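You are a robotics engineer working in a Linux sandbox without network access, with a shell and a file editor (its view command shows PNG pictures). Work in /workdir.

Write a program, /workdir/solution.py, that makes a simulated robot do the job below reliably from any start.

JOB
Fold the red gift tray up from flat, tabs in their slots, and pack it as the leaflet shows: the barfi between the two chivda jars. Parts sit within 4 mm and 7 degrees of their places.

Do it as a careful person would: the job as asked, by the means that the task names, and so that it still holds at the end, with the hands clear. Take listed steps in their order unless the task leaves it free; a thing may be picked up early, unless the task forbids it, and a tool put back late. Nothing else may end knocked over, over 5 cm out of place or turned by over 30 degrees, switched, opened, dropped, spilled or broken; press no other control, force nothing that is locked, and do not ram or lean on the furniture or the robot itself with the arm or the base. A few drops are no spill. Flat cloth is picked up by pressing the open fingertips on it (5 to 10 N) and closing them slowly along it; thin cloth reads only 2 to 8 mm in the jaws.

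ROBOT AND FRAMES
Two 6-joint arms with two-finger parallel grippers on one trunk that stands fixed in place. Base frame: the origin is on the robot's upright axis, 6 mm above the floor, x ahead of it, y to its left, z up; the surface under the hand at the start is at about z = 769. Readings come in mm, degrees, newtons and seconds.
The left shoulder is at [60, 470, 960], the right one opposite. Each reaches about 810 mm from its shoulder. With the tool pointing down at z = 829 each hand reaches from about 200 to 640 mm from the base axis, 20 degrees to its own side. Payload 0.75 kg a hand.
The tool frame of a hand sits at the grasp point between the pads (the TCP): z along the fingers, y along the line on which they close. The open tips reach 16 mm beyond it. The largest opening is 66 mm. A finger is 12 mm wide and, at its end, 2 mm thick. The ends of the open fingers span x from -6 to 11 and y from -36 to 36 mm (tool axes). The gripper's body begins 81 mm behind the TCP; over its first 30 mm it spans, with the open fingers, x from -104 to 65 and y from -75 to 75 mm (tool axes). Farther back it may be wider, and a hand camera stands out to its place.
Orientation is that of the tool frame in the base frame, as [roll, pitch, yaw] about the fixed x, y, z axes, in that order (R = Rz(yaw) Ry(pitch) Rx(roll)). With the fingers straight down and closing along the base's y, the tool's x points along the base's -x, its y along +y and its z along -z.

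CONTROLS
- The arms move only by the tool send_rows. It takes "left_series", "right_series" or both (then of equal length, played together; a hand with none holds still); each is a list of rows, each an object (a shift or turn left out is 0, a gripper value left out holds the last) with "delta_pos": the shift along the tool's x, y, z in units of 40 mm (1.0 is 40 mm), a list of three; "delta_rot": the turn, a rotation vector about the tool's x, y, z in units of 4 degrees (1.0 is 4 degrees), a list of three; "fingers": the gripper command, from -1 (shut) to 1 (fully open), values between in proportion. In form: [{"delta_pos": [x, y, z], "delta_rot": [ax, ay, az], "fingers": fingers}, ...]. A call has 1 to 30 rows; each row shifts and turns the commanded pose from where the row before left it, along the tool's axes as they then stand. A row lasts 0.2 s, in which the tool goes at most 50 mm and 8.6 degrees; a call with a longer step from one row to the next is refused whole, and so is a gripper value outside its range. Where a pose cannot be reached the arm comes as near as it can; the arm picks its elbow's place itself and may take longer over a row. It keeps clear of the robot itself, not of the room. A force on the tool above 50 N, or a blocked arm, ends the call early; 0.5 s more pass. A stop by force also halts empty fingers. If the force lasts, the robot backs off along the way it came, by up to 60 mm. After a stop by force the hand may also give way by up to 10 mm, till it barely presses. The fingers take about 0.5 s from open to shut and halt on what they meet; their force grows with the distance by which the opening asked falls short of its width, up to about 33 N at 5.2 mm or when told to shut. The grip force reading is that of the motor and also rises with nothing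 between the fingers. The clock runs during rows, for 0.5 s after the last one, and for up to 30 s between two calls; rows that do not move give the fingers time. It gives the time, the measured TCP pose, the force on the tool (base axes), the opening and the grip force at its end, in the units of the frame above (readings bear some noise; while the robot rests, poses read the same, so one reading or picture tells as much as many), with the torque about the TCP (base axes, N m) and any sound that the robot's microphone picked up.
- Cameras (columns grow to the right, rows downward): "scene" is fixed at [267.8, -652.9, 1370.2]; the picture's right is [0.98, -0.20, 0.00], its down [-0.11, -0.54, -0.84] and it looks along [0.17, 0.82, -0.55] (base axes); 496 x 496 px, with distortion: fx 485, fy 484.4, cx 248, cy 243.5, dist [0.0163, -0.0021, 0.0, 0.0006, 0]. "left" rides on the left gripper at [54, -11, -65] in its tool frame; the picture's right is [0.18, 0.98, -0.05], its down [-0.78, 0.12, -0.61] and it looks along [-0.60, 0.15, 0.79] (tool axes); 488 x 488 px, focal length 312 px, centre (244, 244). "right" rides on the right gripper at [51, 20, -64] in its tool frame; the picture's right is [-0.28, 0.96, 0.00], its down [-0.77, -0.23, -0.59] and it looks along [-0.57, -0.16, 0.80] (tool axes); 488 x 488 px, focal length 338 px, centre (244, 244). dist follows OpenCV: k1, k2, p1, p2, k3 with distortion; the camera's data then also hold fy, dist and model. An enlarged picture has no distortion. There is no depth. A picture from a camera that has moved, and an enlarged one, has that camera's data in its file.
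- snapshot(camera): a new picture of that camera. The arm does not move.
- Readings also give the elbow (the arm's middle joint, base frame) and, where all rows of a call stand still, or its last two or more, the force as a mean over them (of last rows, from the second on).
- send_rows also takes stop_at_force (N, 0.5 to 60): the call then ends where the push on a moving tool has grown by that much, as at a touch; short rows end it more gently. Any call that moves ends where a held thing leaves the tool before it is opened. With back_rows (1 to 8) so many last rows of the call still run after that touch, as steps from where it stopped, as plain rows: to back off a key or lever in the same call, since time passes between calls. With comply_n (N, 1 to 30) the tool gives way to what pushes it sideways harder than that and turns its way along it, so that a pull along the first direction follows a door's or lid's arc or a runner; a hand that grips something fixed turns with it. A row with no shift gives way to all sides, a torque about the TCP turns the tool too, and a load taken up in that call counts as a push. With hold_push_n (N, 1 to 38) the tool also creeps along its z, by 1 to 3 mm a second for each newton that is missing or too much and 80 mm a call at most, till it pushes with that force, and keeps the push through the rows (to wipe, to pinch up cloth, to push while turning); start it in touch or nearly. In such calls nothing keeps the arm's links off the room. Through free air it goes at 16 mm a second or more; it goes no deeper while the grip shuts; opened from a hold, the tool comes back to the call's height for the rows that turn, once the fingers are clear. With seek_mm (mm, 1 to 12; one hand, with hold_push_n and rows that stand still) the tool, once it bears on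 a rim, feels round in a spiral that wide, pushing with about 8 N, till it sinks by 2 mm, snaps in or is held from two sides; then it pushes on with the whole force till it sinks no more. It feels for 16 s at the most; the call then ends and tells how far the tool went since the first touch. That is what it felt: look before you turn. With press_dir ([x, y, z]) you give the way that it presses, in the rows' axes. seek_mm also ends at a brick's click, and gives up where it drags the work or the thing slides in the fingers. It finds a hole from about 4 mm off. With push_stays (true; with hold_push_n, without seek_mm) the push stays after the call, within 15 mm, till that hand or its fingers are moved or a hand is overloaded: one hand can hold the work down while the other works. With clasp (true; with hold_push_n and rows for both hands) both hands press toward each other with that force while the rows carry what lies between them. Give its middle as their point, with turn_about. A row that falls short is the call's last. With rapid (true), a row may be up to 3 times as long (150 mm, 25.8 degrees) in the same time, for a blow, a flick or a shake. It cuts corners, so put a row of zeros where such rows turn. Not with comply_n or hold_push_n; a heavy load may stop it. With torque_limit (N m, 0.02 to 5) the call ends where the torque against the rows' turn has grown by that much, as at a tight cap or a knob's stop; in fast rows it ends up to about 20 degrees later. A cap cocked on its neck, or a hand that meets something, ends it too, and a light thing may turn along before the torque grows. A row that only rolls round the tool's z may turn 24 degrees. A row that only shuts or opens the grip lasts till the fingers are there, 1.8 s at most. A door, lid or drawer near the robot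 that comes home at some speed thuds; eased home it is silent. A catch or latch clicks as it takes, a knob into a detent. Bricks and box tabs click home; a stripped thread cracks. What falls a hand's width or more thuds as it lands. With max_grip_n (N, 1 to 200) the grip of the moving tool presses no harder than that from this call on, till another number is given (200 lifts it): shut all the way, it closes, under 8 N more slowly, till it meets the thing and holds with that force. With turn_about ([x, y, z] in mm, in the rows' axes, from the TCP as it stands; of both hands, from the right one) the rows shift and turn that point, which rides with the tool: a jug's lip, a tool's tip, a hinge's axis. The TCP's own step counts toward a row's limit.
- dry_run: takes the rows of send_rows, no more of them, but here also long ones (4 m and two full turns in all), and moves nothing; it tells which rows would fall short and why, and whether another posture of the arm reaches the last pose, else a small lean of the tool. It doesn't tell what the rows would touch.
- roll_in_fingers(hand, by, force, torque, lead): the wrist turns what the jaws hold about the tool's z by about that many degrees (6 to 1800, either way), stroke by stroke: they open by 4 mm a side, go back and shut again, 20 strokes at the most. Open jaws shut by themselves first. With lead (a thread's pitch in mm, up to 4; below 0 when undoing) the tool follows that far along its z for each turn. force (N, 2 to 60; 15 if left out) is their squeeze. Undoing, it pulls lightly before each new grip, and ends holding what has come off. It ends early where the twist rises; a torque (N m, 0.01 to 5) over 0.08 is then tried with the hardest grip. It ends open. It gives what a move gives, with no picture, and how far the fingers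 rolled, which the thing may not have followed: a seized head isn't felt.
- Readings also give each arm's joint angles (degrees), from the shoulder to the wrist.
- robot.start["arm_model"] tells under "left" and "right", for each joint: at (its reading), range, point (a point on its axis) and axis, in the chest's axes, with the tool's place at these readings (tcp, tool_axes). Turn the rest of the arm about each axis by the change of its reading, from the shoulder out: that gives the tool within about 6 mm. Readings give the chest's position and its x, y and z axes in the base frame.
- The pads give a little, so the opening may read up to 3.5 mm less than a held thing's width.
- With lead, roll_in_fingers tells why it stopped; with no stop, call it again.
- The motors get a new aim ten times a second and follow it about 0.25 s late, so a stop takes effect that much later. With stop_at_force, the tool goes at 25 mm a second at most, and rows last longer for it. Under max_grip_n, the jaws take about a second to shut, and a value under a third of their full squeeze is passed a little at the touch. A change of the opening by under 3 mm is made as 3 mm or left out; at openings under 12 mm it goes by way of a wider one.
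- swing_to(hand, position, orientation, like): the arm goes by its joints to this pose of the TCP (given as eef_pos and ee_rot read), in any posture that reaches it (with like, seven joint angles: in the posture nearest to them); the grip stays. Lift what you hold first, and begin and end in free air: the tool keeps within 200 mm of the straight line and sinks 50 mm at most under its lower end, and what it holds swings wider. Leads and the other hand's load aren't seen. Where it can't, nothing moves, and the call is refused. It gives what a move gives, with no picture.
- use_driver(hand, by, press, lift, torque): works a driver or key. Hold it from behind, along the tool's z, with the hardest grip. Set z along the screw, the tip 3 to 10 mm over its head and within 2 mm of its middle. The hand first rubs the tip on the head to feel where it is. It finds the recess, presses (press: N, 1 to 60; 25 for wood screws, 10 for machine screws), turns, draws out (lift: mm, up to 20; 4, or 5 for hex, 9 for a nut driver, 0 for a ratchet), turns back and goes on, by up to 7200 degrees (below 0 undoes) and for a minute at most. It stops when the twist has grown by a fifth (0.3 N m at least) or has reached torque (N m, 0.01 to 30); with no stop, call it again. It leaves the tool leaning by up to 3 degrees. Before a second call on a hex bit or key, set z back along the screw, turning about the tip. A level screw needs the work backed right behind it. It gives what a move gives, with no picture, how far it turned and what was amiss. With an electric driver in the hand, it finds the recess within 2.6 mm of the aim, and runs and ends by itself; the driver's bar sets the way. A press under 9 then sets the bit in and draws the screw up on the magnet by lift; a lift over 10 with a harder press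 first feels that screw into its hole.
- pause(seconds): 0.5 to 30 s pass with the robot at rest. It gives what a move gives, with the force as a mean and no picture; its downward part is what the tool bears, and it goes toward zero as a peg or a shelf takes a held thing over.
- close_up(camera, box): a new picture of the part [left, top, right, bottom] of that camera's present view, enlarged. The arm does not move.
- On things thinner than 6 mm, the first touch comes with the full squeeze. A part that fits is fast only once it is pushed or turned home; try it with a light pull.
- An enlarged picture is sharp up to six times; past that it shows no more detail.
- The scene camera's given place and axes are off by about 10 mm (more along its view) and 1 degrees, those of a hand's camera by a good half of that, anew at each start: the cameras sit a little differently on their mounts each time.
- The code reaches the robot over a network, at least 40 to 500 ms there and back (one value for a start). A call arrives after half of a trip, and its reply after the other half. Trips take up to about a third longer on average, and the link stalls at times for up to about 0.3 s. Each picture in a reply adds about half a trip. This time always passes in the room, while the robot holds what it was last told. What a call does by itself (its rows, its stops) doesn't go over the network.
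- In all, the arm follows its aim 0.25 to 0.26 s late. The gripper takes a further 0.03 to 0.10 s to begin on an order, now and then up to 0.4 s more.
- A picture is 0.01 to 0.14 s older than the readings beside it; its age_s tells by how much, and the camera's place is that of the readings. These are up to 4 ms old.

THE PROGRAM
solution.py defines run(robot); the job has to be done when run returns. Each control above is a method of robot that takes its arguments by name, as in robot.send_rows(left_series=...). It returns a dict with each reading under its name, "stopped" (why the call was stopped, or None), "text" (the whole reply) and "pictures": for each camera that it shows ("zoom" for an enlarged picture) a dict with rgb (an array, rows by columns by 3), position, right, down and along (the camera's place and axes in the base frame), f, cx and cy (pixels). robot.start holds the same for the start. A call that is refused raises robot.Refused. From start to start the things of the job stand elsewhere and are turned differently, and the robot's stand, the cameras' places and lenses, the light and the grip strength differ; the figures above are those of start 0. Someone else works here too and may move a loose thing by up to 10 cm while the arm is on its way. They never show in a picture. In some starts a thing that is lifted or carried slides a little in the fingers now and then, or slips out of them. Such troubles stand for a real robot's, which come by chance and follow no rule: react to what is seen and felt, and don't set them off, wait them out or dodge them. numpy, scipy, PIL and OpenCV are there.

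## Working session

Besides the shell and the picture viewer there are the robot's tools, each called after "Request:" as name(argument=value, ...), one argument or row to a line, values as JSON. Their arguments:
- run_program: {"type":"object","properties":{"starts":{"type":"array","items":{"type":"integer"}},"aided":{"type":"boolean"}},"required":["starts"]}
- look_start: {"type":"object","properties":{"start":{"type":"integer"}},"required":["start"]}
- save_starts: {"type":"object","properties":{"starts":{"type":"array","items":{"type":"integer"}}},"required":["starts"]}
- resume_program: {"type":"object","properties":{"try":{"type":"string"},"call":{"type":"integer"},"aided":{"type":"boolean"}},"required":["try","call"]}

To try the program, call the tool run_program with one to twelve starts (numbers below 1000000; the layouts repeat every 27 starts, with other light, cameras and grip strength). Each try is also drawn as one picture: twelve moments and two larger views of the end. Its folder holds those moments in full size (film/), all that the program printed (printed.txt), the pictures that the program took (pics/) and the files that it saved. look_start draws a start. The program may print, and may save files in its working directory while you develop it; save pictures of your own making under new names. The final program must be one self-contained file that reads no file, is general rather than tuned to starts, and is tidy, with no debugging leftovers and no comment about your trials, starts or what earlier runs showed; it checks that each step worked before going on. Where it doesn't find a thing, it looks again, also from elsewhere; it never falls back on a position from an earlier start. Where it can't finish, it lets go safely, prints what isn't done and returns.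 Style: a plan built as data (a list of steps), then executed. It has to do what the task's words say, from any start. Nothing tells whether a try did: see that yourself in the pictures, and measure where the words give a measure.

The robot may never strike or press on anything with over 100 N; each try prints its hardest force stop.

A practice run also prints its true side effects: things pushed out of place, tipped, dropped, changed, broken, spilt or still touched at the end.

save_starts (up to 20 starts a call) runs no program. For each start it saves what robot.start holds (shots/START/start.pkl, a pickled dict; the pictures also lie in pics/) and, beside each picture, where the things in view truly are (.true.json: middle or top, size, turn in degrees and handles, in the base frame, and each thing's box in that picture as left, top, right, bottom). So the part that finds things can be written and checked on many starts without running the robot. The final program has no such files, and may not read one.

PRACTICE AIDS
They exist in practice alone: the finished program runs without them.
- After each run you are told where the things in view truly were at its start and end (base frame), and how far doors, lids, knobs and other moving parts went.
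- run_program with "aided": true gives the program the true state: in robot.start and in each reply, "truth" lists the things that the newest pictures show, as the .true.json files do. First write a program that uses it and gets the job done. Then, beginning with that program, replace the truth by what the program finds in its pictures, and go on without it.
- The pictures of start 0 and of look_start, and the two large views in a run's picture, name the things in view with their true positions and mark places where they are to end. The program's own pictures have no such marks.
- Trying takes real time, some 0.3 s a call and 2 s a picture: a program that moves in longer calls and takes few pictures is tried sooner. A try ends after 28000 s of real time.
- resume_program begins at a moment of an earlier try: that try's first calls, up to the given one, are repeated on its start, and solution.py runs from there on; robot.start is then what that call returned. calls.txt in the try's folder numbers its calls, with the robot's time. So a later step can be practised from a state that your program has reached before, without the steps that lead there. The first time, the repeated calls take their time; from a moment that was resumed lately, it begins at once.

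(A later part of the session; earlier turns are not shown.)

```bash
cd /workdir && cat src/a_geom.py src/b_arm.py src/c_see.py
```

```text
import contextlib
import math
import re
from collections import namedtuple
from functools import partial

import cv2
import numpy as np
from scipy.ndimage import grey_erosion, map_coordinates
from scipy.optimize import least_squares
from scipy.spatial.transform import Rotation

X, Y, Z = np.eye(3)
SIDE = {"left": 1.0, "right": -1.0}


def unit(v):
    v = np.asarray(v, float)
    return v / np.linalg.norm(v)


def rotvec(v):
    return cv2.Rodrigues(np.asarray(v, float))[0]


def turn(axis, degrees):
    return rotvec(unit(axis) * math.radians(degrees))


def log_rot(R):
    return Rotation.from_matrix(R).as_rotvec()


def pose(R=None, p=(0, 0, 0)):
    T = np.eye(4)
    if R is not None:
        T[:3, :3] = R
    T[:3, 3] = p
    return T


def inv(T):
    return pose(T[:3, :3].T, -T[:3, :3].T @ T[:3, 3])


def apply(T, points):
    return np.asarray(points, float) @ T[:3, :3].T + T[:3, 3]


def about(point, axis, degrees):
    R = turn(axis, degrees)
    return pose(R, np.asarray(point, float) - R @ point)


def facing(z, y):
    """Tool axes with the fingers along z, closing as nearly as can be along y."""
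    z = unit(z)
    x = unit(np.cross(y, z))
    return np.column_stack([x, np.cross(z, x), z])


def gap(A, B):
    """Distance and angle between two poses."""
    return np.linalg.norm(A[:3, 3] - B[:3, 3]), math.degrees(np.linalg.norm(log_rot(A[:3, :3].T @ B[:3, :3])))


def blend(A, B, t):
    return pose(A[:3, :3] @ rotvec(t * log_rot(A[:3, :3].T @ B[:3, :3])), A[:3, 3] + t * (B[:3, 3] - A[:3, 3]))


def small(x):
    """The pose made of a shift in mm and a rotation vector in degrees."""
    return pose(rotvec(np.radians(x[3:6])), x[:3])


def level(x, y, z, yaw):
    return pose(turn(Z, yaw), (x, y, z))


def heading(v):
    return math.degrees(math.atan2(v[1], v[0]))


def ray(degrees):
    return np.array([math.cos(math.radians(degrees)), math.sin(math.radians(degrees))])


def span(start, end, step):
    """Even steps from start to end, without the start."""
    return np.linspace(start, end, int(abs(end - start) / step) + 2)[1:]


def raised(T, by):
    return pose(None, by * Z) @ T


def at_tip(R, point, finger=0, width=0.0):
    """The tool pose that puts the tip of one finger (-1 or 1; 0 is midway) at a point."""
    return pose(R, np.asarray(point, float) - R @ (3, finger * width / 2, 16))


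class Chain:
    """Kinematics of one arm, from the model that the robot gives."""

    def __init__(self, start, hand):
        m = start["arm_model"][hand]
        used = [i for i, a in enumerate(m["axis"]) if np.any(a)]
        chest = np.array(start["chest position"])
        self.used = used
        self.at = np.array(m["at"])[used]
        self.range = np.array(m["range"])[used]
        self.points = np.array(m["point"])[used] + chest
        self.axes = np.array(m["axis"])[used]
        self.home = pose(Rotation.from_matrix(np.array(m["tool_axes"]).T).as_matrix(), m["tcp"] + chest)
        self.shoulder = self.points[1]
        self.sign = np.sign(self.axes[0][2])
        upper = self.points[2] - self.shoulder
        self.upper = np.linalg.norm(upper)
        self.crook = math.acos(upper[2] / self.upper) * np.sign(np.cross(Z, upper) @ self.axes[1]) - math.radians(self.at[1])
        self.fore = np.linalg.norm(self.points[4] - self.points[2])
        self.hand = np.linalg.norm(self.home[:3, 3] - self.points[4])

    def forward(self, q):
        """The tool's pose, and the joints' points and axes, at the joint angles q."""
        T, points, axes = np.eye(4), [], []
        for p, a, d in zip(self.points, self.axes, np.asarray(q) - self.at):
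            points.append(apply(T, p))
            axes.append(T[:3, :3] @ a)
            T = T @ about(p, a, d)
        return T @ self.home, np.array(points), np.array(axes)

    def stretch(self, T):
        return np.linalg.norm(T[:3, 3] - self.hand * T[:3, 2] - self.shoulder) / (self.upper + self.fore)

    def solve(self, T, near=None):
        """Joint angles for a pose, elbow up, with the wrist flipped as near as can be to other angles; None if it is too far."""
        w = T[:3, 3] - self.hand * T[:3, 2] - self.shoulder
        d = np.linalg.norm(w)
        if not 120 < d < self.upper + self.fore - 1:
            return None
        waist = math.atan2(w[1], w[0])
        line = math.acos(w[2] / d)
        upper = line - math.acos((self.upper ** 2 + d * d - self.fore ** 2) / (2 * self.upper * d))
        fore = line + math.acos((self.fore ** 2 + d * d - self.upper ** 2) / (2 * self.fore * d))
        R = (rotvec(Z * waist) @ rotvec(Y * fore)).T @ T[:3, :3]
        s = self.sign
        flip = 1.0 if R[:2, 2] @ ray(0 if near is None else s * near[3]) > 0 or (near is None and R[2, 2] < 0.85) else -1.0
        return np.degrees([s * waist, upper - self.crook, fore - upper + self.crook, s * math.atan2(flip * R[1, 2], flip * R[0, 2]),
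                           flip * math.acos(np.clip(R[2, 2], -1, 1)), s * math.atan2(flip * R[2, 1], -flip * R[2, 0])])

    def loads(self, q):
        """The torques of the arm's own weight on its joints, and those of one newton at the tool."""
        T, points, axes = self.forward(q)
        weight = np.zeros(6)
        for p, kg, n in ((points[1:3].mean(0), 0.8, 2), (points[[2, 4]].mean(0), 0.95, 3), (apply(T, [-15, 0, -120]), 0.85, 6)):
            weight[:n] += kg * 9.81e-3 * (np.cross(p - points, -Z) * axes).sum(1)[:n]
        return weight, np.cross(axes, T[:3, 3] - points) / 1000


# ---------------------------------------------------------------- the arms

OPEN = 66.0
PLATE_EDGE, PLATE_TOP = 205.0, 835.0  # bounds of the plate on which the arms stand
# Balls that cover a gripper's body, in the tool's axes.
HAND = np.array([(0, -52, -100, 30), (0, 0, -100, 30), (0, 52, -100, 30), (0, 0, -135, 42), (0, 0, -175, 42), (0, 0, -215, 42),
                 (-78, 0, -105, 35), (-45, 0, -130, 25)], float)
GIVE = np.array([0.7, 0.18, 0.2, 2.0, 0.8, 5.0])  # degrees that each joint yields to one N m
# A joint rests off its command by: its load, a constant, its friction, and friction that grows with the load.
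LAG = np.array([[0, 0, 0.3, 0], [0.14, 0, 0.25, 0.065], [0.15, 0, 0.55, 0], [1.3, 0, 0.25, 0], [0, 0, 0.3, 0], [5, 0, 0.45, 0]])
LAG_DOUBT = np.array([[0.01, 0.1, 0.3, 0.01], [0.1, 0.1, 0.2, 0.04], [0.1, 0.1, 0.3, 0.04], [0.6, 0.1, 0.3, 0.2], [0.5, 0.1, 0.3, 0.2], [2, 0.1, 0.4, 0.5]])


class Trouble(Exception):
    """A step did not go as it should."""


class Link:
    """Calls the robot, and keeps its newest readings and the count of clicks heard."""

    def __init__(self, robot):
        self.robot, self.last, self.clicks, self.arms = robot, robot.start, 0, []

    def call(self, control, **arguments):
        try:
            reply = getattr(self.robot, control)(**arguments)
        except self.robot.Refused as why:
            raise Trouble(f"{control} was refused: {why}") from None
        if "left_eef_pos" in reply:
            self.last = reply
        self.clicks += str(reply.get("heard")).count("click")
        return reply


class Arm:
    """Moves a hand through true poses: it makes up for the joints' offsets, sag and friction.

    A waypoint is a pose, or a tuple of pose, opening and, if wanted, the force to press with."""

    def __init__(self, link, hand):
        self.link, self.hand, self.chain = link, hand, Chain(link.last, hand)
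        self.given_mount = inv(self.read()) @ camera_pose(link.last["pictures"][hand])
        self.errors = np.zeros(15)  # of the six joints, the camera's place and turn, and the place of the arm's foot
        self.lag, self.rests = LAG.copy(), []
        self.sent = self.aim = self.read()
        self.way, self.push, self.bias = np.zeros(6), np.zeros(3), np.zeros(3)
        self.width, self.parked, self.may_slide = self.opening(), None, False
        link.arms.append(self)

    def reading(self, name):
        return self.link.last[f"{self.hand}_{name}"]

    def read(self):
        return pose(Rotation.from_euler("xyz", self.reading("ee_rot"), degrees=True).as_matrix(), self.reading("eef_pos"))

    def joints(self):
        return np.array(self.reading("joint angles"))[self.chain.used]

    def opening(self):
        return self.reading("grip_width")

    def true(self, read, q, errors):
        return pose(None, errors[12:15]) @ self.chain.forward(q + errors[:6])[0] @ inv(self.chain.forward(q)[0]) @ read

    def now(self):
        return self.true(self.read(), self.joints(), self.errors)

    def mount(self):
        return self.given_mount @ small(self.errors[6:12])

    def sight(self):
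        """The direction, in the tool's axes, in which the camera looks out between the fingertips."""
        tips = apply(inv(self.mount()), (3, 0, 16))
        return self.mount()[:3, :3] @ unit((tips[0] / tips[2], -0.17, 1))

    def tip(self, finger=0):
        return apply(self.now(), (3, finger * self.opening() / 2, 16))

    def solve(self, T, near=None):
        """The true joint angles for a true pose, or None."""
        q = self.chain.solve(pose(None, -self.errors[12:]) @ T, near)
        return q if q is not None and np.all(q > self.chain.range[:, 0]) and np.all(q < self.chain.range[:, 1]) else None

    def stretch(self, T):
        return self.chain.stretch(pose(None, -self.errors[12:]) @ T)

    def reaches(self, *path, stretch=0.98):
        """Whether the arm can go through these poses with room in every joint, and without its wrist coming straight."""
        room, last = 6 + (0.98 - stretch) * 100, None
        for T in path:
            hand = np.vstack([apply(T, HAND[:, :3]) - HAND[:, 3:], apply(T, [(0, 0, -10), (25, 0, -60)]) - 45])[:, ::2]
            free = np.all(np.any(hand > (PLATE_EDGE + 3 * room - 18, PLATE_TOP + 10), axis=1))
            q = self.solve(T, last) if free and 1.2 - stretch < self.stretch(T) < stretch else None
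            if q is None or np.any(q < self.chain.range[:, 0] + room) or np.any(q > self.chain.range[:, 1] - room):
                return False
            if last is not None:
                bends = np.linalg.norm(np.linspace(last[4] * ray(last[3]), q[4] * ray(q[3]), 6), axis=1)
                if bends.min() < room + 3 or abs(q[5] - last[5]) > 150 or q[4] * last[4] < 0:
                    return False
            last = q
        return True

    def swing_to_first(self, poses):
        """Swing to the first of these poses to which there is a way, and tell whether there was one."""
        for T in poses:
            if self.reaches(T, stretch=0.96):
                with contextlib.suppress(Trouble):
                    self.swing(T)
                    return True
        return False

    def balls(self, T, width):
        """Centres and radii of balls that cover the hand and the arm with the tool at T."""
        fingers = [(1, s * (width / 2 + 0.22 * d), 16 - d, 7 + 0.2 * d) for s in (-1, 1) for d in (4, 12, 21, 31, 43, 57, 73)]
        hand = np.vstack([fingers, HAND, (*self.mount()[:3, 3], 15)])
        centres, radii, q = apply(T, hand[:, :3]), hand[:, 3], self.solve(T)
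        if q is None:
            return centres, radii
        p = self.chain.forward(q)[1] + self.errors[12:]
        return np.vstack([centres, np.linspace(p[1], p[2], 7), np.linspace(p[2], p[4], 7)]), np.r_[radii, np.full(14, 50)]

    def lowest(self, T):
        centres, radii = self.balls(T, OPEN)
        return (centres[:, 2] - radii)[centres[:, 0] > PLATE_EDGE].min(initial=T[2, 3])

    def leaning(self, point, lean, roll=0.0, aside=0.0):
        """Tool axes with the fingers down, tipped away from the shoulder by lean and to its left by aside."""
        return turn(Z, heading(point - self.chain.shoulder)) @ turn(X, aside) @ turn(Y, -lean) @ facing(-Z, Y) @ turn(Z, roll)

    def _terms(self, weight):
        return np.column_stack([weight, np.ones(6), -self.way, -self.way * np.abs(weight)])

    def _command(self, q, push):
        weight, lever = self.chain.loads(q)
        return q - self.errors[:6] - (self.lag * self._terms(weight)).sum(1) + GIVE * (lever @ push)

    def _solve(self, T, near=None):
        q = self.solve(pose(None, self.bias) @ T, near)
        if q is None:
            raise Trouble(f"the {self.hand} hand does not reach there")
        return q

    def _learn(self, command, moved):
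        """Refit the lag of the joints with where they have now come to rest in free air."""
        self.rests.append((self._terms(self.chain.loads(command)[0]) * moved[:, None], self.joints() - command))
        for j in range(6):
            A, b = np.array([r[0][j] for r in self.rests]), np.array([r[1][j] for r in self.rests])
            self.lag[j] = LAG[j] + np.linalg.solve(A.T @ A + np.diag((0.1 / LAG_DOUBT[j]) ** 2), A.T @ np.clip(b - A @ LAG[j], -2, 2))

    def swing(self, T):
        """Go to a pose by the joints, through free air."""
        self.bias, self.push = np.zeros(3), np.zeros(3)
        q = self._solve(T)
        change = q - self.joints() - self.errors[:6]
        self.way = np.sign(change)
        command = self._command(q, self.push)
        S = self.chain.forward(command)[0]
        reply = self.link.call("swing_to", hand=self.hand, position=S[:3, 3].tolist(), like=np.insert(command, 2, 0).tolist(),
                               orientation=Rotation.from_matrix(S[:3, :3]).as_euler("xyz", degrees=True).tolist())
        self.sent, self.aim = S, T
        self._check(reply)
        self._learn(command, np.abs(change) > 2)

    def go(self, *path, step=20.0, swivel=6.0, wait=0, grip=None):
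        """Go straight through waypoints, by at most step mm and swivel degrees a row; grip limits the squeeze."""
        commands, sent, aim, width, push = [], self.sent, self.aim, self.width, self.push
        last = self.solve(pose(None, self.bias) @ aim, self.joints())
        for point in path:
            T, w, F = (*point, np.zeros(3))[:3] if isinstance(point, tuple) else (point, width, np.zeros(3))
            shares = span(0, 1, 1 / max(1e-3, *np.divide(gap(aim, T), (step, swivel))))
            harder = (F - push) * shares[0] * (np.linalg.norm(F) > np.linalg.norm(push) + 5)
            for t in shares:
                q = self._solve(blend(aim, T, t), self.joints() if last is None else last)
                if last is not None:
                    self.way = np.clip(self.way + (q - last + GIVE * (self.chain.loads(q)[1] @ harder)) / 0.15, -1, 1)
                S = self.chain.forward(self._command(q, push + t * (F - push)))[0]
                fingers = {"fingers": float(np.clip(2 * (width + t * (w - width)) / OPEN - 1, -1, 1))}
                commands += [(blend(sent, S, part), fingers) for part in span(0, 1, 1 / max(1e-3, *np.divide(gap(sent, S), (48, 8.3))))]
                last, sent = q, S
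            aim, width, push = T, w, np.asarray(F, float)
        self.aim, self.width, self.push = aim, width, push
        self._send(commands + [(sent, {})] * wait, {"max_grip_n": grip} if grip else {})

    def _send(self, commands, options):
        """Send commanded poses, each with its order to the fingers, as rows."""
        while commands:
            rows = []
            for S, fingers in commands[:30]:
                D, self.sent = inv(self.sent) @ S, S
                shift, swivel = D[:3, 3] / 40, np.degrees(log_rot(D[:3, :3])) / 4
                rows.append({"delta_pos": shift.round(6).tolist(), "delta_rot": swivel.round(6).tolist(), **fingers})
            reply = self.link.call("send_rows", **{self.hand + "_series": rows}, **options)
            slip = self.may_slide and re.search(r"row (\d+).*held thing left", reply.get("stopped") or "")
            if slip:
                other, commands = self.link.arms[self.link.arms[0] is self], commands[min(int(slip[1]), len(commands)) - 1:]
                commands[:1] = self._back_to(*commands[0])
                other._send(other._back_to(other.sent, {}), {})
            else:
                commands = commands[30:]
                self._check(reply)

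    def _halt(self):
        """The pose in which the hand was stopped. Unless it bears on something, it has sagged since."""
        return raised(self.read(), 0 if self.push[2] < -15 else np.clip(9 - self.reading("force")[2], 0, 9))

    def _back_to(self, S, fingers):
        """The commands that take up an earlier one again after a stop."""
        self.sent = self._halt()
        return [(blend(self.sent, S, t), fingers) for t in (0.35, 0.7, 1)]

    @contextlib.contextmanager
    def sliding(self):
        """For work in which the fingers are meant to slide over the card, so that this is no reason to stop."""
        self.may_slide = True
        try:
            yield
        finally:
            self.may_slide = False

    def _check(self, reply):
        """After a shortfall this arm holds the pose that it has got to, and after a stop both do."""
        why = reply.get("stopped") or next((key for key in reply if "out of reach" in key), None)
        if why:
            for arm in self.link.arms if reply.get("stopped") else [self]:
                arm.sent, arm.aim, arm.width = arm._halt(), arm.now(), arm.opening()
                arm.bias, arm.push = np.zeros(3), np.zeros(3)
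            raise Trouble(f"the {self.hand} hand was stopped: {why}")

    def trim(self):
        """Allow from here on for the error that the hand now has, in free air."""
        self.bias = self.bias + np.clip(self.aim[:3, 3] - self.now()[:3, 3], -6, 6) * (0.8, 0.8, 0.4)

    def lower(self, T):
        """Go down to T in short stages, and tell whether nothing was in the way."""
        first = self.aim
        for t in span(0, 1, 16 / (gap(first, T)[0] + 1)):
            self.go(blend(first, T, t), step=8)
            if gap(self.now(), self.aim)[0] > 8 and self.now()[2, 3] > self.aim[2, 3] + 3:
                return False
        return True

    def settle(self, T):
        """Come to rest exactly at T. Friction eats small corrections, so each try is a new run-up from above and aside."""
        run_up = pose(None, 15 * Z + 6 * unit(np.cross(Z, T[:3, 3] - self.chain.shoulder))) @ T
        for allowed in np.linspace(0.8, 2, 7):
            self.go(run_up, run_up, run_up, T, step=6)
            error = np.clip((T - self.now())[:3, 3] * (1, 1, 0), -4, 4)
            if np.linalg.norm(error) < allowed:
                break
            self.bias = self.bias + 0.65 * error

    def grip(self, width, force=None, wait=2):
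        self.go((self.aim, width, self.push), wait=wait, grip=force)

    def drawn_in(self, T):
        """The pose T, or the nearest one toward the shoulder if it is too far."""
        inward = unit((self.chain.shoulder - T[:3, 3]) * (1, 1, 0))
        return next((S for d in range(0, 300, 5) for S in [pose(None, d * inward) @ T] if self.stretch(S) < 0.98), T)

    def rise(self, by):
        self.go(*[self.drawn_in(raised(self.aim, part * by)) for part in (0.3, 0.6, 1)])


# ---------------------------------------------------------------- pictures

def camera_pose(picture):
    axes = np.column_stack([picture["right"], picture["down"], picture["along"]])
    return pose(Rotation.from_matrix(axes).as_matrix(), picture["position"])


def sample(picture, pixels):
    return map_coordinates(picture, [pixels[..., 1], pixels[..., 0]], order=1)


def tint(rgb, colour):
    """How strongly each pixel has this colour, and which pixels have it."""
    r, g, b = cv2.split(cv2.GaussianBlur(rgb.astype(np.float32), (0, 0), 0.8))
    if colour == "red":
        strength = (r - g) / (r + g + 20)
        return strength, (strength > 0.2) & (b < 0.8 * r) & (g - b < 0.6 * (r - g))
    if colour == "purple":
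        strength = (b - g) / (b + g + 20)
        return strength, (b > r) & ((strength > 0.16) & (r > 0.9 * g) | (b > g + 17) & (r > g + 12))
    strength = (np.minimum(r, g) - b) / (g + b + 20)
    return strength, (strength > 0.2) & (r > 0.95 * g) & (g > 0.62 * r)


class View:
    """A picture without distortion, its camera's true pose, and the pixels that the robot may hide."""

    def __init__(self, picture, camera, balls):
        self.rgb, self.camera = picture["rgb"], camera
        self.f, self.centre = picture["f"], np.array([picture["cx"], picture["cy"]], float)
        self.free = np.ones(self.rgb.shape[:2], np.uint8)
        if picture.get("dist") is not None:
            K = np.array([[self.f, 0, self.centre[0]], [0, picture["fy"], self.centre[1]], [0, 0, 1]])
            square = np.array([K[0], [0, self.f, self.centre[1]], K[2]])
            self.rgb, self.free = (cv2.undistort(a, K, np.array(picture["dist"], float), None, square) for a in (self.rgb, self.free))
        self.free &= (self.on_plane(np.indices(self.free.shape).reshape(2, -1).T[:, ::-1], PLATE_TOP)[:, 0] > PLATE_EDGE).reshape(self.free.shape)
        rim = np.array([ray(a) for a in range(0, 360, 30)])
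        for c, r in zip(apply(inv(camera), balls[0]), balls[1] + 5):
            if c[2] > r:
                disc = c + r * rim @ facing(c, Y)[:, :2].T
                cv2.fillConvexPoly(self.free, np.int32(np.clip(disc[:, :2] / disc[:, 2:] * self.f + self.centre, -5000, 5000)), 0)

    def project(self, points):
        c = apply(inv(self.camera), points)
        return c[..., :2] / np.maximum(c[..., 2:], 20) * self.f + self.centre

    def scale(self, point):
        """Pixels to a millimetre at a point."""
        return self.f / np.linalg.norm(point - self.camera[:3, 3])

    def on_plane(self, pixels, z):
        d = np.column_stack([(pixels - self.centre) / self.f, np.ones(len(pixels))]) @ self.camera[:3, :3].T
        return self.camera[:3, 3] + d * ((z - self.camera[2, 3]) / np.minimum(d[:, 2:], -0.05))

    def patches(self, colour):
        """The patches of one colour, holes filled, the largest first."""
        self.strength, mask = tint(self.rgb, colour)
        mask = cv2.morphologyEx(np.uint8(mask), cv2.MORPH_OPEN, np.ones((2, 2)))
        mask = cv2.morphologyEx(mask, cv2.MORPH_CLOSE, np.ones((7, 7)))
        outlines = sorted(cv2.findContours(mask, cv2.RETR_EXTERNAL, cv2.CHAIN_APPROX_NONE)[0], key=cv2.contourArea, reverse=True)
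        return [cv2.drawContours(np.zeros_like(mask), [c], 0, 1, -1) for c in outlines[:12] if cv2.contourArea(c) > 40]

    def take(self, mask):
        """Take this mask as the thing to be fitted, and find its border to a part of a pixel."""
        self.coarse = cv2.resize(mask * 255, None, fx=0.5, fy=0.5, interpolation=cv2.INTER_AREA) > 127
        self.counts = self.free[::2, ::2][:self.coarse.shape[0], :self.coarse.shape[1]] > 0
        usable = cv2.erode(self.free, np.ones((9, 9)), borderValue=0)
        p = np.vstack([np.zeros((0, 2), int)] + [c[::3, 0] for c in cv2.findContours(mask, cv2.RETR_EXTERNAL, cv2.CHAIN_APPROX_NONE)[0]])
        p = p[usable[p[:, 1], p[:, 0]] > 0]
        inward = np.dstack(np.gradient(cv2.GaussianBlur(np.float32(mask), (0, 0), 2))[::-1])[p[:, 1], p[:, 0]]
        inward /= np.linalg.norm(inward, axis=1, keepdims=True) + 1e-9
        s = np.arange(-3.5, 3.1, 0.5)
        line = p[:, None] + s[:, None] * inward[:, None]
        rise = np.maximum(np.diff(sample(self.strength, line), axis=1), 0) ** 2 + 1e-12
        self.border = p + inward * (rise @ (s[1:] - 0.25) / rise.sum(1))[:, None]

    def outlines(self, solids):
        corners = np.split(self.project(np.vstack(solids)), np.cumsum([len(s) for s in solids])[:-1])
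        return [c[cv2.convexHull(np.float32(c), returnPoints=False)[:, 0]] for c in corners]

    def drawn(self, solids):
        mask = np.zeros(self.coarse.shape, np.uint8)
        for outline in self.outlines(solids):
            cv2.fillConvexPoly(mask, np.int32(outline * 8 - 4), 1, shift=4)
        return mask > 0

    def mismatch(self, solids):
        """The area in which these convex solids and the mask differ, as a share of the mask."""
        return np.count_nonzero((self.drawn(solids) != self.coarse) & self.counts) / (np.count_nonzero(self.coarse & self.counts) + 10)

    def misses(self, solids):
        """By how many pixels each point of the border lies outside these convex solids."""
        result = np.full(len(self.border), 1e3)
        for corners in self.outlines(solids):
            normals = (np.roll(corners, -1, 0) - corners)[:, ::-1] * (1, -1)
            normals /= np.linalg.norm(normals, axis=1, keepdims=True) + 1e-12
            result = np.minimum(result, (normals @ self.border.T - (corners * normals).sum(1)[:, None]).max(0))
        return result


def descend(cost, x, steps, rounds=4):
    """Lower a cost one number at a time, in ever smaller steps."""
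    x, best = np.array(x, float), cost(x)
    for scale in 0.5 ** np.arange(rounds):
        for _ in range(12):
            before = best
            for i in np.nonzero(steps)[0]:
                for sign in (1, -1):
                    trial = x.copy()
                    trial[i] += sign * scale * steps[i]
                    value = cost(trial)
                    if value < best:
                        x, best = trial, value
                        break
            if best == before:
                break
    return x, best


def fit(views, shape, doubt, starts=None):
    """The numbers x for which the solids shape(x) match the views, each expected within its doubt of 0.

    Also gives the share of the border that is explained, and the fit's Jacobian."""
    doubt = np.asarray(doubt, float)
    loose = doubt > 0

    def rough(x):
        solids = shape(x)
        return np.mean([v.mismatch(solids) for v in views]) + 0.001 * np.sum(np.log1p((x[loose] / doubt[loose]) ** 2))

    def misses(y):
        x[loose] = y
        solids = shape(x)
        return np.concatenate([v.misses(solids) for v in views])

    def residuals(y, scale):
        e = misses(y) / scale
        return np.r_[e / np.sqrt(1 + e * e / 4), 3 * y / doubt[loose]]

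    x = min((descend(rough, s, doubt) for s in starts or [np.zeros(len(doubt))]), key=lambda found: found[1])[0]
    for scale in (2.5, 0.7):
        result = least_squares(residuals, x[loose], args=(scale,), x_scale=doubt[loose], max_nfev=25, ftol=1e-4)
    return x, np.mean(np.r_[np.abs(misses(result.x)) < 2, np.zeros(3)]), result.jac
```

```bash
cd /workdir && cat src/d_tray.py src/e_cell.py src/f_fold.py
```

```text
# ---------------------------------------------------------------- the tray

# In the tray's own axes x runs along it, toward the end that is being folded, and z is 0 on the table.
CARD = 3.0
HALF_WIDTH, WALL, HEIGHT = 69.0, 63.0, 66.0
EAR_CREASE = 104.9
END_CREASES = (108.3, 171.3, 178.2)
FLAP_END = 239.1


def plate(half):
    """The corners of both faces of a piece of card."""
    return np.array([[(x, y, z) for x, y in half] for z in (0, CARD)], float)


def mirrored(half):
    return plate(half + [(x, -y) for x, y in half])


FLOOR = mirrored([(-108.3, 69), (108.3, 69)])
LONG_WALL = plate([(-104.9, 69), (104.9, 69), (104.9, 131.9), (-104.9, 131.9)])
EAR = plate([(104.9, 129.9), (144.9, 127.2), (169.7, 113.9), (169.7, 76.2), (165.7, 72.2), (104.9, 72.2)])
END = [mirrored([(108.3, 68.7), (113, 70.4), (171.8, 70.4)]), mirrored([(171.3, 66.5), (178.2, 66.3)]),
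       mirrored([(178.2, 66.3), (FLAP_END, 63.4)])]
# Places in Tray.angles, by side (the sign of y) and end (the sign of x).
WALLS = {1: 0, -1: 1}
EARS = {(1, 1): 2, (1, -1): 3, (-1, 1): 4, (-1, -1): 5}
ENDS = {1: [6, 7, 8], -1: [9, 10, 11]}


class Tray:
    """Where the tray lies, and how far each of its creases is folded."""

    def __init__(self, place, angles=None):
        self.place, self.angles = place, np.zeros(12) if angles is None else np.array(angles, float)

    def at(self, x, y, z=0.0):
        return apply(self.place, (x, y, z))

    def bent(self, changes):
        return Tray(self.place, [changes.get(i, angle) for i, angle in enumerate(self.angles)])

    def closed(self, end):
        return bool(np.all(self.angles[ENDS[end]] == 90))

    def play(self):
        """How freely each crease may have moved: a closed end holds its ears, and nearly holds the long walls."""
        play = np.array([1] * 6 + [0.6, 0.15, 0.6] * 2)
        for end in filter(self.closed, ENDS):
            play[ENDS[end] + [EARS[end, 1], EARS[end, -1]]] = 0
            play[list(WALLS.values())] *= 0.17
        return play

    def reversed(self):
        """The same tray, with its axes turned toward the other end."""
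        return Tray(self.place @ level(0, 0, 0, 180), self.angles[[1, 0, 5, 4, 3, 2, 9, 10, 11, 6, 7, 8]])

    def parts(self):
        """Each piece of card, with the pose that takes it from the flat blank to where it is."""
        yield self.place, FLOOR
        for side, i in WALLS.items():
            wall = about((0, HALF_WIDTH, CARD / 2), X, self.angles[i])
            yield self.place @ np.diag([1, side, 1, 1]) @ wall, LONG_WALL
            for end in ENDS:
                yield self.place @ np.diag([end, side, 1, 1]) @ wall @ about((EAR_CREASE, 0, CARD / 2), -Y, self.angles[EARS[end, side]]), EAR
        for end, creases in ENDS.items():
            T = self.place @ np.diag([end, 1, 1, 1])
            for x, i, faces in zip(END_CREASES, creases, END):
                T = T @ about((x, 0, CARD / 2), -Y, self.angles[i])
                yield T, faces

    def solids(self, eye):
        """What looks red from the eye: the near face of each piece, and of the outer end walls their edges too."""
        return [apply(T, np.vstack(faces) if faces is END[0] else faces[int((eye - T[:3, 3]) @ T[:3, 2] > 0)]) for T, faces in self.parts()]

    def holds(self, points):
        return np.all(np.abs(apply(inv(self.place), points)[..., :2]) < (100, HALF_WIDTH), axis=-1)

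    def distance(self, points):
        """How far points are from the walls of the finished tray."""
        p = apply(inv(self.place), points)
        return np.max([(np.abs(p[..., :2]) - (110, 72)).max(-1), ((99.8, 67.5) - np.abs(p[..., :2])).min(-1), p[..., 2] - HEIGHT], axis=0)

    def corners(self):
        return np.vstack([apply(T, np.vstack(faces)) for T, faces in self.parts()])


def take_red(view, tray):
    """Take the red patches of a view that can belong to the tray, and not the leaflet's drawings."""
    patches = view.patches("red")
    if not patches:
        raise Trouble("the tray is not in view")
    expected = np.zeros_like(patches[0])
    for outline in view.outlines(tray.solids(view.camera[:3, 3])):
        cv2.fillConvexPoly(expected, np.int32(outline), 1)
    view.take(sum(p for p in patches if p.sum() > 0.4 * patches[0].sum() or (p & expected).sum() > 0.8 * p.sum()))


def sight_blank(view, place, shift, tilt):
    """The flat blank's pose as this view has it, in all six numbers, and the weights of their errors."""
    take_red(view, Tray(place))
    middle = view.on_plane(2 * np.argwhere(view.coarse).mean(0)[None, ::-1], place[2, 3])[0]
    pivot = inv(place) @ pose(place[:3, :3], middle)

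    def moved(x):
        return place @ pivot @ small(x) @ inv(pivot)

    x, explained, jacobian = fit([view], lambda x: Tray(moved(x)).solids(view.camera[:3, 3]), [shift] * 3 + [tilt] * 3)
    spread = 4 * np.linalg.inv(jacobian.T @ jacobian) + np.diag([0.3, 0.3, 0.4, 0.08, 0.08, 0.08]) ** 2
    return moved(x), pivot, np.linalg.cholesky(np.linalg.inv(spread)).T, explained


def sight_tray(view, guess, shift=8.0, bend=12.0):
    """The tray as this view has it, found from a guess; the share of its border that is explained; and of its area that is not."""
    take_red(view, guess)

    def moved(x):
        return Tray(guess.place @ small(x), guess.angles + x[6:])

    def shape(x):
        return moved(x).solids(view.camera[:3, 3])

    x, explained, _ = fit([view], shape, np.r_[shift, shift, 1, 0.3, 0.3, shift / 2, bend * guess.play()])
    seen = moved(x)
    return Tray(level(*seen.place[:2, 3], guess.place[2, 3], heading(seen.place[:3, 0])), seen.angles), explained, view.mismatch(shape(x))


def centred(view, tray):
    """The finished tray, set exactly by where the red ends on its four rims in a view from above."""
    redness, steps, shift = np.float32(view.rgb) @ (1, -1, 0), np.arange(-5, 5.1, 0.25), np.zeros(3)
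    for outward, at, half in ((X, 109.8, 55), (-X, 109.8, 55), (Y, 67.8, 90), (-Y, 67.8, 90)):
        rim = np.linspace(-half, half, 80)[:, None, None] * np.cross(Z, outward) + (at + steps[:, None]) * outward + (HEIGHT - 1) * Z
        fall = np.maximum(-np.diff(sample(redness, view.project(apply(tray.place, rim))).mean(0)), 1e-3) ** 4
        shift += outward * (fall @ (steps[1:] + steps[:-1])) / fall.sum() / 4
    return Tray(tray.place @ pose(None, shift), tray.angles)


def guess_blank(view):
    """A first pose of the blank, from the size and the long axis of the largest red patch."""
    patches = view.patches("red")
    if not patches:
        raise Trouble("no red tray is in view")
    pixels = cv2.findContours(patches[0], cv2.RETR_EXTERNAL, cv2.CHAIN_APPROX_NONE)[0][0][:, 0]
    eye, z = view.camera[2, 3], view.camera[2, 3] - 700
    area = sum(cv2.contourArea(cv2.convexHull(np.float32(s[:, :2]))) for s in Tray(np.eye(4)).solids(Z))
    z = eye - (eye - z) * math.sqrt(area / cv2.contourArea(np.float32(view.on_plane(pixels, z)[:, :2])))
    m = cv2.moments(np.float32(view.on_plane(pixels, z)[:, :2]))
    return level(m["m10"] / m["m00"], m["m01"] / m["m00"], z, heading((m["mu20"] - m["mu02"], 2 * m["mu11"])) / 2 % 180)


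class TableMap:
    """The bare table round the blank: as far out from it as the views agree on no edge."""

    CELL = 2.0
    HALF = np.array([680.0, 440.0])

    def __init__(self):
        x, y = np.meshgrid(*(np.arange(-h, h, self.CELL) for h in self.HALF))
        self.grid = np.dstack([x, y, 0 * x])
        self.edges, self.looks = np.zeros(x.shape, np.uint8), np.zeros(x.shape, np.uint8)

    def add(self, view, blank):
        """Count the edges in a view in which the flat blank has this pose."""
        points = apply(blank, self.grid)
        pixels = np.float32(view.project(points))
        flat = np.log(cv2.remap(cv2.GaussianBlur(np.float32(view.rgb), (0, 0), 0.7), pixels, None, cv2.INTER_LINEAR) + 20)
        step = np.hypot(*np.gradient(cv2.GaussianBlur(flat, (0, 0), 0.8), axis=(0, 1))).max(2)
        steep = np.linalg.norm(points - view.camera[:3, 3], axis=2) < 2.4 * (view.camera[2, 3] - blank[2, 3])
        known = cv2.erode(cv2.remap(view.free, pixels, None, cv2.INTER_NEAREST), np.ones((11, 11))) & steep
        self.edges += cv2.dilate(np.uint8(step > 0.03), np.ones((3, 3))) & known
        self.looks += known

    def finish(self, blank):
        self.blank = blank
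        covered = np.zeros(self.looks.shape, np.uint8)
        for solid in Tray(np.eye(4)).solids(Z):
            cv2.fillConvexPoly(covered, cv2.convexHull(np.int32((solid[:, :2] + self.HALF) / self.CELL)), 1)
        bare = np.uint8(self.edges < 0.45 * self.looks) | cv2.dilate(covered, np.ones((15, 15)))
        middle, flags = tuple(self.HALF / self.CELL), cv2.INTER_NEAREST | cv2.WARP_FILL_OUTLIERS
        rays = np.minimum.accumulate(cv2.warpPolar(bare, (700, 1440), middle, 350, flags), axis=1)
        rays = cv2.morphologyEx(rays, cv2.MORPH_OPEN, np.ones((25, 1)))
        bare = cv2.warpPolar(rays, bare.shape[::-1], middle, 350, flags | cv2.WARP_INVERSE_MAP)
        self.bare = self._distances(bare)
        # Card may also pass over the table's front edge, as far as the robot's own plate.
        toward_robot = -blank[0, :2] * 90 / self.CELL
        beyond = cv2.warpAffine(bare, np.column_stack([np.eye(2), toward_robot]), bare.shape[::-1], flags=cv2.INTER_NEAREST)
        ahead = np.all(apply(blank, self.grid)[..., :2] > (PLATE_EDGE, Tray(blank).corners()[:, 1].min()), axis=2)
        self.airy = self._distances(bare | beyond & ahead)
        self.grid = None

    def _distances(self, mask):
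        return np.float16(self.CELL * (cv2.distanceTransform(mask, cv2.DIST_L2, 5) - cv2.distanceTransform(1 - mask, cv2.DIST_L2, 5)))

    def room(self, points, overhang=False):
        """How far each of these points is from the end of the bare table."""
        p = (apply(inv(self.blank), points)[..., :2] + self.HALF) / self.CELL
        p = np.int32(np.clip(p, 0, np.array(self.bare.shape[::-1]) - 1))
        return np.float32((self.airy if overhang else self.bare)[p[..., 1], p[..., 0]])


# ---------------------------------------------------------------- the workplace

# How far off Arm.errors may be, and then the blank's place and turn. All places are reckoned from the left arm's foot.
DOUBT = {"left": np.array([0.01, 0.2, 0.2, 3, 3, 3, 6, 6, 6, 0.5, 0.5, 0.5, 0.01, 0.01, 0.01, 30, 30, 30, 2]),
         "right": np.array([1.5, 0.2, 0.2, 3, 3, 3, 6, 6, 6, 0.5, 0.5, 0.5, 15, 15, 1.5, 0.01, 0.01, 0.01, 0.01])}
# Views of the blank for calibration: where along it, and the tool's lean, roll and lean aside.
CALIBRATION = {
    "left": [(60, 0, 0, 0), (60, 15, 80, 0), (90, 25, 160, 0), (-110, 45, 160, 10), (-20, 15, -160, -20), (20, 20, -80, 20),
             (130, -25, -60, -15), (-90, 0, 0, 0)],
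    "right": [(-130, 10, 0, 0), (-150, 35, 60, -20), (-150, 60, 150, 0), (-150, 35, -60, 20), (-170, 0, 10, 0)]}
TABLE_VIEWS = {"left": [(0, 130), (280, 70), (450, -30)], "right": [(-230, 80)]}


class Cell:
    """What is known of the workplace: the arms, the tray, and how the cameras truly sit."""

    def __init__(self, robot):
        self.link = Link(robot)
        self.left, self.right = (Arm(self.link, hand) for hand in SIDE)
        self.scene_picture = robot.start["pictures"]["scene"]
        self.scene_fix = np.eye(4)
        self.tray = self.map = self.blank_in_scene = None
        self.calibrated = self.held_down = False
        self.items, self.failed_grasps, self.placings = [], [], []

    @property
    def table(self):
        return self.tray.place[2, 3]

    def balls(self):
        return [np.concatenate(part) for part in zip(*(arm.balls(arm.now(), arm.opening()) for arm in (self.left, self.right)))]

    def scene_view(self, around=None):
        """A new picture of the scene camera, enlarged around these points if any are given."""
        if around is None:
            picture = self.link.call("snapshot", camera="scene")["pictures"]["scene"]
        else:
            pixels = self.old_scene_view().project(around)
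            size = self.scene_picture["rgb"].shape[0] - 1
            half = min(size / 2, max(40, np.ptp(pixels, axis=0).max() / 2 + 15))
            middle = np.clip((pixels.min(0) + pixels.max(0)) / 2, half, size - half)
            picture = self.link.call("close_up", camera="scene", box=np.r_[middle - half, middle + half].round().tolist())["pictures"]["zoom"]
        return View(picture, self.scene_fix @ camera_pose(picture), self.balls())

    def old_scene_view(self):
        return View(self.scene_picture, self.scene_fix @ camera_pose(self.scene_picture), self.balls())

    def hand_view(self, arm):
        picture = self.link.call("snapshot", camera=arm.hand)["pictures"][arm.hand]
        read = camera_pose(picture) @ inv(arm.given_mount)
        view = View(picture, arm.true(read, arm.joints(), arm.errors) @ arm.mount(), self.balls())
        view.read, view.joints = read, arm.joints()
        return view

    def park(self, arm):
        """Put an arm where it hides least of the table from the scene camera."""
        if arm.parked is arm.aim:
            return
        eye, side = np.array(self.scene_picture["position"]), SIDE[arm.hand]
        sights = np.array([unit((x, y, 770) - eye) for x in range(220, 740, 40) for y in range(-380, 620, 40)])

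        def hidden(T):
            centres, radii = arm.balls(T, OPEN)
            off = np.linalg.norm(np.cross(sights[:, None], centres - eye), axis=2) - radii
            return np.count_nonzero(off.min(1) < 20) + np.linalg.norm(T[:3, 3] - (250, 350 * side, 1020)) / 50

        spots = [np.array([x, y * side, 1020.0]) for x in (120, 200, 280) for y in (170, 280, 400, 520, 620)]
        poses = [pose(arm.leaning(p, 0), p) for p in spots]
        arm.swing(min((T for T in poses if arm.reaches(T)), key=hidden))
        arm.parked = arm.aim

    def park_both(self):
        for arm in (self.right, self.left):
            self.park(arm)

    def make_way(self, arm):
        """Park the other arm."""
        self.park(self.right if arm is self.left else self.left)


def viewpoint(arm, R, target, distance):
    """The tool pose with axes R from which the hand camera has the target between the fingertips."""
    return pose(R, target - R @ (arm.mount()[:3, 3] + distance * arm.sight()))


def overlook(arm, target, distance, axes=()):
    """Bring a hand's camera over a point, with one of these tool axes or else as steeply as it can; tell if it got there."""
    if arm.opening() < OPEN - 8:
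        arm.grip(OPEN)
    axes = [*axes, *(arm.leaning(target, lean) for lean in (*range(-20, 70, 5), -35, -50))]
    return arm.swing_to_first(viewpoint(arm, R, target, distance) for R in axes)


def find_blank(cell):
    cell.park_both()
    cell.scene_fix, cell.map = np.eye(4), TableMap()
    whole = cell.scene_view()
    guess = guess_blank(whole)
    seen, _, _, explained = sight_blank(cell.scene_view(Tray(guess).corners()), guess, 20, 2)
    if explained < 0.75:
        raise Trouble("the flat tray was not made out")
    cell.map.add(whole, seen)
    cell.blank_in_scene = seen
    cell.tray = Tray(level(*seen[:3, 3], heading(seen[:3, 0])))


def calibrate(cell, arm):
    """Find the offsets of an arm's joints and camera from views of the blank. The left arm also fixes where that lies."""
    sightings, first, x = [], cell.tray.place, np.zeros(19)
    doubt = DOUBT[arm.hand]

    def misfit(x, view, seen, pivot, weights):
        camera = arm.true(view.read, view.joints, x) @ arm.given_mount @ small(x[6:12])
        D = inv(seen @ pivot) @ view.camera @ inv(camera) @ first @ level(*x[15:]) @ pivot
        return weights @ np.r_[D[:3, 3], np.degrees(log_rot(D[:3, :3]))]

    def fitted(sightings):
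        return least_squares(lambda x: np.concatenate([x / doubt] + [misfit(x, *s) for s in sightings]), x, x_scale=doubt)

    for along, lean, roll, aside in CALIBRATION[arm.hand]:
        target = cell.tray.at(along, 0)
        poses = (viewpoint(arm, arm.leaning(target, lean + more, roll, aside), target, 290) for more in (*range(0, 45, 5), -15, -30))
        if not arm.swing_to_first(T for T in poses if arm.lowest(T) > cell.table + 85):
            continue
        view = cell.hand_view(arm)
        seen, pivot, weights, explained = sight_blank(view, cell.tray.place, 20, 4)
        if explained > 0.7:
            sightings.append((view, seen, pivot, weights))
            if fitted(sightings).cost > 15 + 3 * len(sightings):
                sightings = min((sightings[:i] + sightings[i + 1:] for i in range(len(sightings))), key=lambda rest: fitted(rest).cost)
            x = fitted(sightings).x
            arm.errors, cell.tray = x[:15], Tray(first @ level(*x[15:]))
    print(arm.hand, F1(arm.errors), '%.1f' % fitted(sightings).cost, len(sightings))  # DEV
    if len(sightings) < len(CALIBRATION[arm.hand]) - 3:
        raise Trouble("the views of the flat tray do not agree")
    cell.scene_fix = cell.tray.place @ inv(cell.blank_in_scene)
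    for view, seen, *_ in sightings:
        cell.map.add(view, seen)
    for spot in TABLE_VIEWS[arm.hand]:
        if overlook(arm, cell.tray.at(*spot), 400):
            cell.map.add(cell.hand_view(arm), cell.tray.place)
    cell.park(arm)


def get_ready(cell):
    find_blank(cell)
    for arm in (cell.left, cell.right):
        calibrate(cell, arm)
    cell.map.finish(cell.tray.place)
    cell.calibrated = True
    tell(cell, 'cal')  # DEV


def look(cell, view, *others, **doubts):
    """Bring the tray up to date from a view. It is expected as it is known, or else as one of the others.

    It takes a close match for an end to count as newly closed."""
    matches = []
    for guess in (cell.tray, *others):
        tray, explained, missed = sight_tray(view, guess, **doubts)
        least, most = (0.85, 0.06) if guess.closed(1) > cell.tray.closed(1) else (0.6, 0.15)
        cell.explained.append((explained, missed))  # DEV
        if explained > least and missed < most:
            matches.append((explained - 2 * missed - np.abs(tray.angles - guess.angles).sum() / 1000, tray))
    if not matches:
        raise Trouble("the tray is not as expected")
    cell.tray = max(matches, key=lambda match: match[0])[1]


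def view_along(cell, along, distance, slant):
    """A view of the left hand from over the tray's long axis, which shows no wall edge on; slant tips it toward the far end."""
    arm = cell.left
    sight = facing(arm.sight(), arm.mount()[:3, 1])
    axes = [cell.tray.place[:3, :3] @ turn(Y, slant + more) @ facing(-Z, turn(Z, yaw) @ X) @ sight.T
            for more in (0, 8, -8, 16, -16) for yaw in (180, 0, 165, 195, 15, -15)]
    if not overlook(arm, cell.tray.at(along, 0, 20), distance, axes):
        raise Trouble("the tray is out of the left hand's sight")
    return cell.hand_view(arm)


def survey(cell, *others, **doubts):
    look(cell, view_along(cell, 30, 340, 8), *others, **doubts)


def glance(cell, view):
    """See that the tray has stayed. Gives it as this view has it, if that is clear."""
    tray, explained, missed = sight_tray(view, cell.tray, shift=3, bend=0)
    print('   glance %.2f %.2f' % (explained, missed), F1(gap(cell.tray.place, tray.place)))  # DEV
    if max(gap(cell.tray.place, tray.place)) > 12 or missed > 0.15:
        raise Trouble("the tray has been moved")
    return tray if explained > 0.7 else cell.tray


def approach(cell, hover):
    """Bring the left hand over the tray, and see from there where that is."""
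    cell.left.swing(hover)
    cell.tray = glance(cell, cell.hand_view(cell.left))


# ---------------------------------------------------------------- folding

HOVER = 130.0  # height of the fingertips between two pieces of work


class Plane:
    """Waypoints in an upright plane of the tray, with the jaws closing in that plane.

    A place in it is (outward, height); flip picks one of the two ways round that the hand can be."""

    def __init__(self, tray, x, y, outward, flip=1):
        self.frame, self.flip = tray.place @ level(x, y, 0, outward - 90), flip

    def pose(self, tip, lean=0.0, width=0.0):
        """The inner finger's tip is at tip, and the hand leans inward by lean."""
        return self.frame @ at_tip(turn(X, lean) @ facing(-Z, self.flip * Y), (0, *tip), -self.flip, width)

    def __call__(self, tip, lean=0.0, width=0.0, press=0.0, squeeze=0.0, toward=270):
        return self.pose(tip, lean, width), max(0.0, width - squeeze), self.frame[:3, :3] @ (0, *(press * ray(toward)))


def easier_flip(arm, poses, stretch=0.98):
    """The way round in which the hand goes through poses(flip) with the least roll of its wrist; None if in neither."""
    rolls = {flip: max(abs(arm.solve(T)[5]) for T in poses(flip)) for flip in (1, -1) if arm.reaches(*poses(flip), stretch=stretch)}
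    return min(rolls, key=rolls.get, default=None)


def springs_back_to(peak):
    return 0.6 * (min(peak, 146) - 12)


def pinch_stroke(length, rest, most):
    """How a flap that rests at an angle is bent further by one hand, which leans by no more than most.

    One fingertip pins the card down inside the crease. The other finger takes the flap's edge along as the hand leans
    over, and once the flap lies along that finger, its tip squeezes the flap down.
    Gives how far inside the pin is, and rows of (the flap's angle, lean, opening) for the edge and for the tip."""
    out, up = length * ray(rest)
    inside = float(np.clip(OPEN - 2.5 + 0.08 * up - out, 3, 55))
    most = min(most, np.interp(inside, (10, 21, 40, 55), (55, 50, 35, 21)))

    def tip_gap(angle, lean):
        return (1.5 + ray(angle) @ (1.5 + 2 * ray(lean)[1], inside)) / ray(angle - lean)[1]

    by_edge = []
    for angle in np.arange(rest, 150, 3.0):
        edge = length * ray(angle) + (inside, -2)
        across = math.sqrt(max(1.0, edge @ edge - up * up))
        lean = heading(edge) - heading((across, up))
        if by_edge and (lean > most or angle - lean > 80):
            break
        by_edge.append((angle, lean, max(across - 0.08 * up - 2, tip_gap(angle, lean) if angle - lean > 60 else 0)))
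    angle, lean, _ = by_edge[-1]
    if angle - lean < 65:
        return inside, by_edge, []
    last = np.interp(inside, (12, 21, 40, 55), (135, 143, 153, 156))
    by_tip = [(a, np.interp(a, (angle, last - 12), (lean, most))) for a in span(angle, last, 4)]
    return inside, by_edge, [(a, k, tip_gap(a, k)) for a, k in by_tip]


def pinch_poses(plane, most):
    return [plane.pose((0, HOVER), 0, OPEN)] + [plane.pose((-inside, CARD), lean, width) for inside, lean, width in
                                                ((0, -2, OPEN), (10, 0.4 * most, 60), (10, 0.7 * most, 60), (10, most, 50), (22, most - 5, 18))]


def pinch_spot(cell, tray, creases, most, stretch=0.98):
    """The first of these places on a crease at which the left hand can pinch, and the way round; None if at none."""
    for crease in creases:
        flip = easier_flip(cell.left, lambda flip: pinch_poses(Plane(tray, *crease, flip), most), stretch)
        if flip:
            return crease, flip
    return None


def pinch_up(cell, index, length, creases, most):
    """Bend a flap further with one stroke of the left hand. A place on its crease is x, y and the outward direction."""
    arm, spot = cell.left, pinch_spot(cell, cell.tray, creases, most)
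    if spot is None:
        raise Trouble("the crease is out of reach")
    crease, flip = spot
    approach(cell, Plane(cell.tray, *crease, flip).pose((0, HOVER), 0, OPEN))
    before, at = cell.tray, Plane(cell.tray, *crease, flip)
    rest = max(0.0, before.angles[index])
    out, up = length * ray(rest)
    inside, by_edge, by_tip = pinch_stroke(length, rest, most)
    expected = max(rest, springs_back_to((by_edge + by_tip)[-1][0]))
    pin = max(-inside, out + 3 - OPEN - 0.08 * up), CARD
    clear, width = max(pin[0], (out - OPEN) / 2), by_edge[0][2]
    back = [row for row in (by_edge + by_tip)[::-2] if row[0] > expected - 6]
    lean, flat = back[-1][1], rest < 15

    def squeeze(width):
        """The limit on the grip only holds while the jaws are not told to open, so a flat flap gets one order."""
        return width - by_edge[-1][2] + 6 if flat else 8

    arm.go(at((clear, up + 14), -2.2, OPEN), grip=10 if flat else 8)
    arm.trim()
    arm.go(at((clear, 12), -2.2, OPEN), at((pin[0], 7), -2.2, OPEN), at(pin, -2.2, OPEN), at(pin, -2.2, OPEN, 30), step=6)
    arm.go(at(pin, -2.2, width, 30, squeeze(width)), wait=3)
    press = 30 + np.clip(24 - arm.reading("force")[2], -4, 8)
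    with contextlib.suppress(Trouble):  # a flap that slips off early has still gained something
        arm.go(*[at(pin, lean, width, press, squeeze(width)) for _, lean, width in by_edge])
        if by_tip:
            arm.go(*[at(pin, lean, width, press + 2, 1.5) for _, lean, width in by_tip], wait=1, grip=25)
        arm.go(*[at(pin, lean, width, 28, flat * squeeze(width)) for _, lean, width in back])
    arm.go(at(pin, lean, OPEN, 20), wait=2)
    free = np.clip(length * ray(expected - 15)[0] + 10 - OPEN * ray(lean)[0], pin[0], 0)
    arm.go(at((pin[0], 8), lean, OPEN), at((free, 25), lean, OPEN), at((free, 80), lean, OPEN), at((0, HOVER), 0, OPEN))
    cell.tray = before.bent({index: expected})
    survey(cell, before)


def wall_pinch(tray, side):
    """A long wall's length, where it can be pinched, and how far. A flat one leaves the jaws room only at its ears."""
    if tray.angles[WALLS[side]] < 15:
        return 60.2, [(x, side * HALF_WIDTH, side * 90) for x in (118, -118)], 50
    return WALL, [(x, side * HALF_WIDTH, side * 90) for x in (15, -40, 60, -85, 90)], 55


INNER_CREASE = [(END_CREASES[2], 0, 0)]
```

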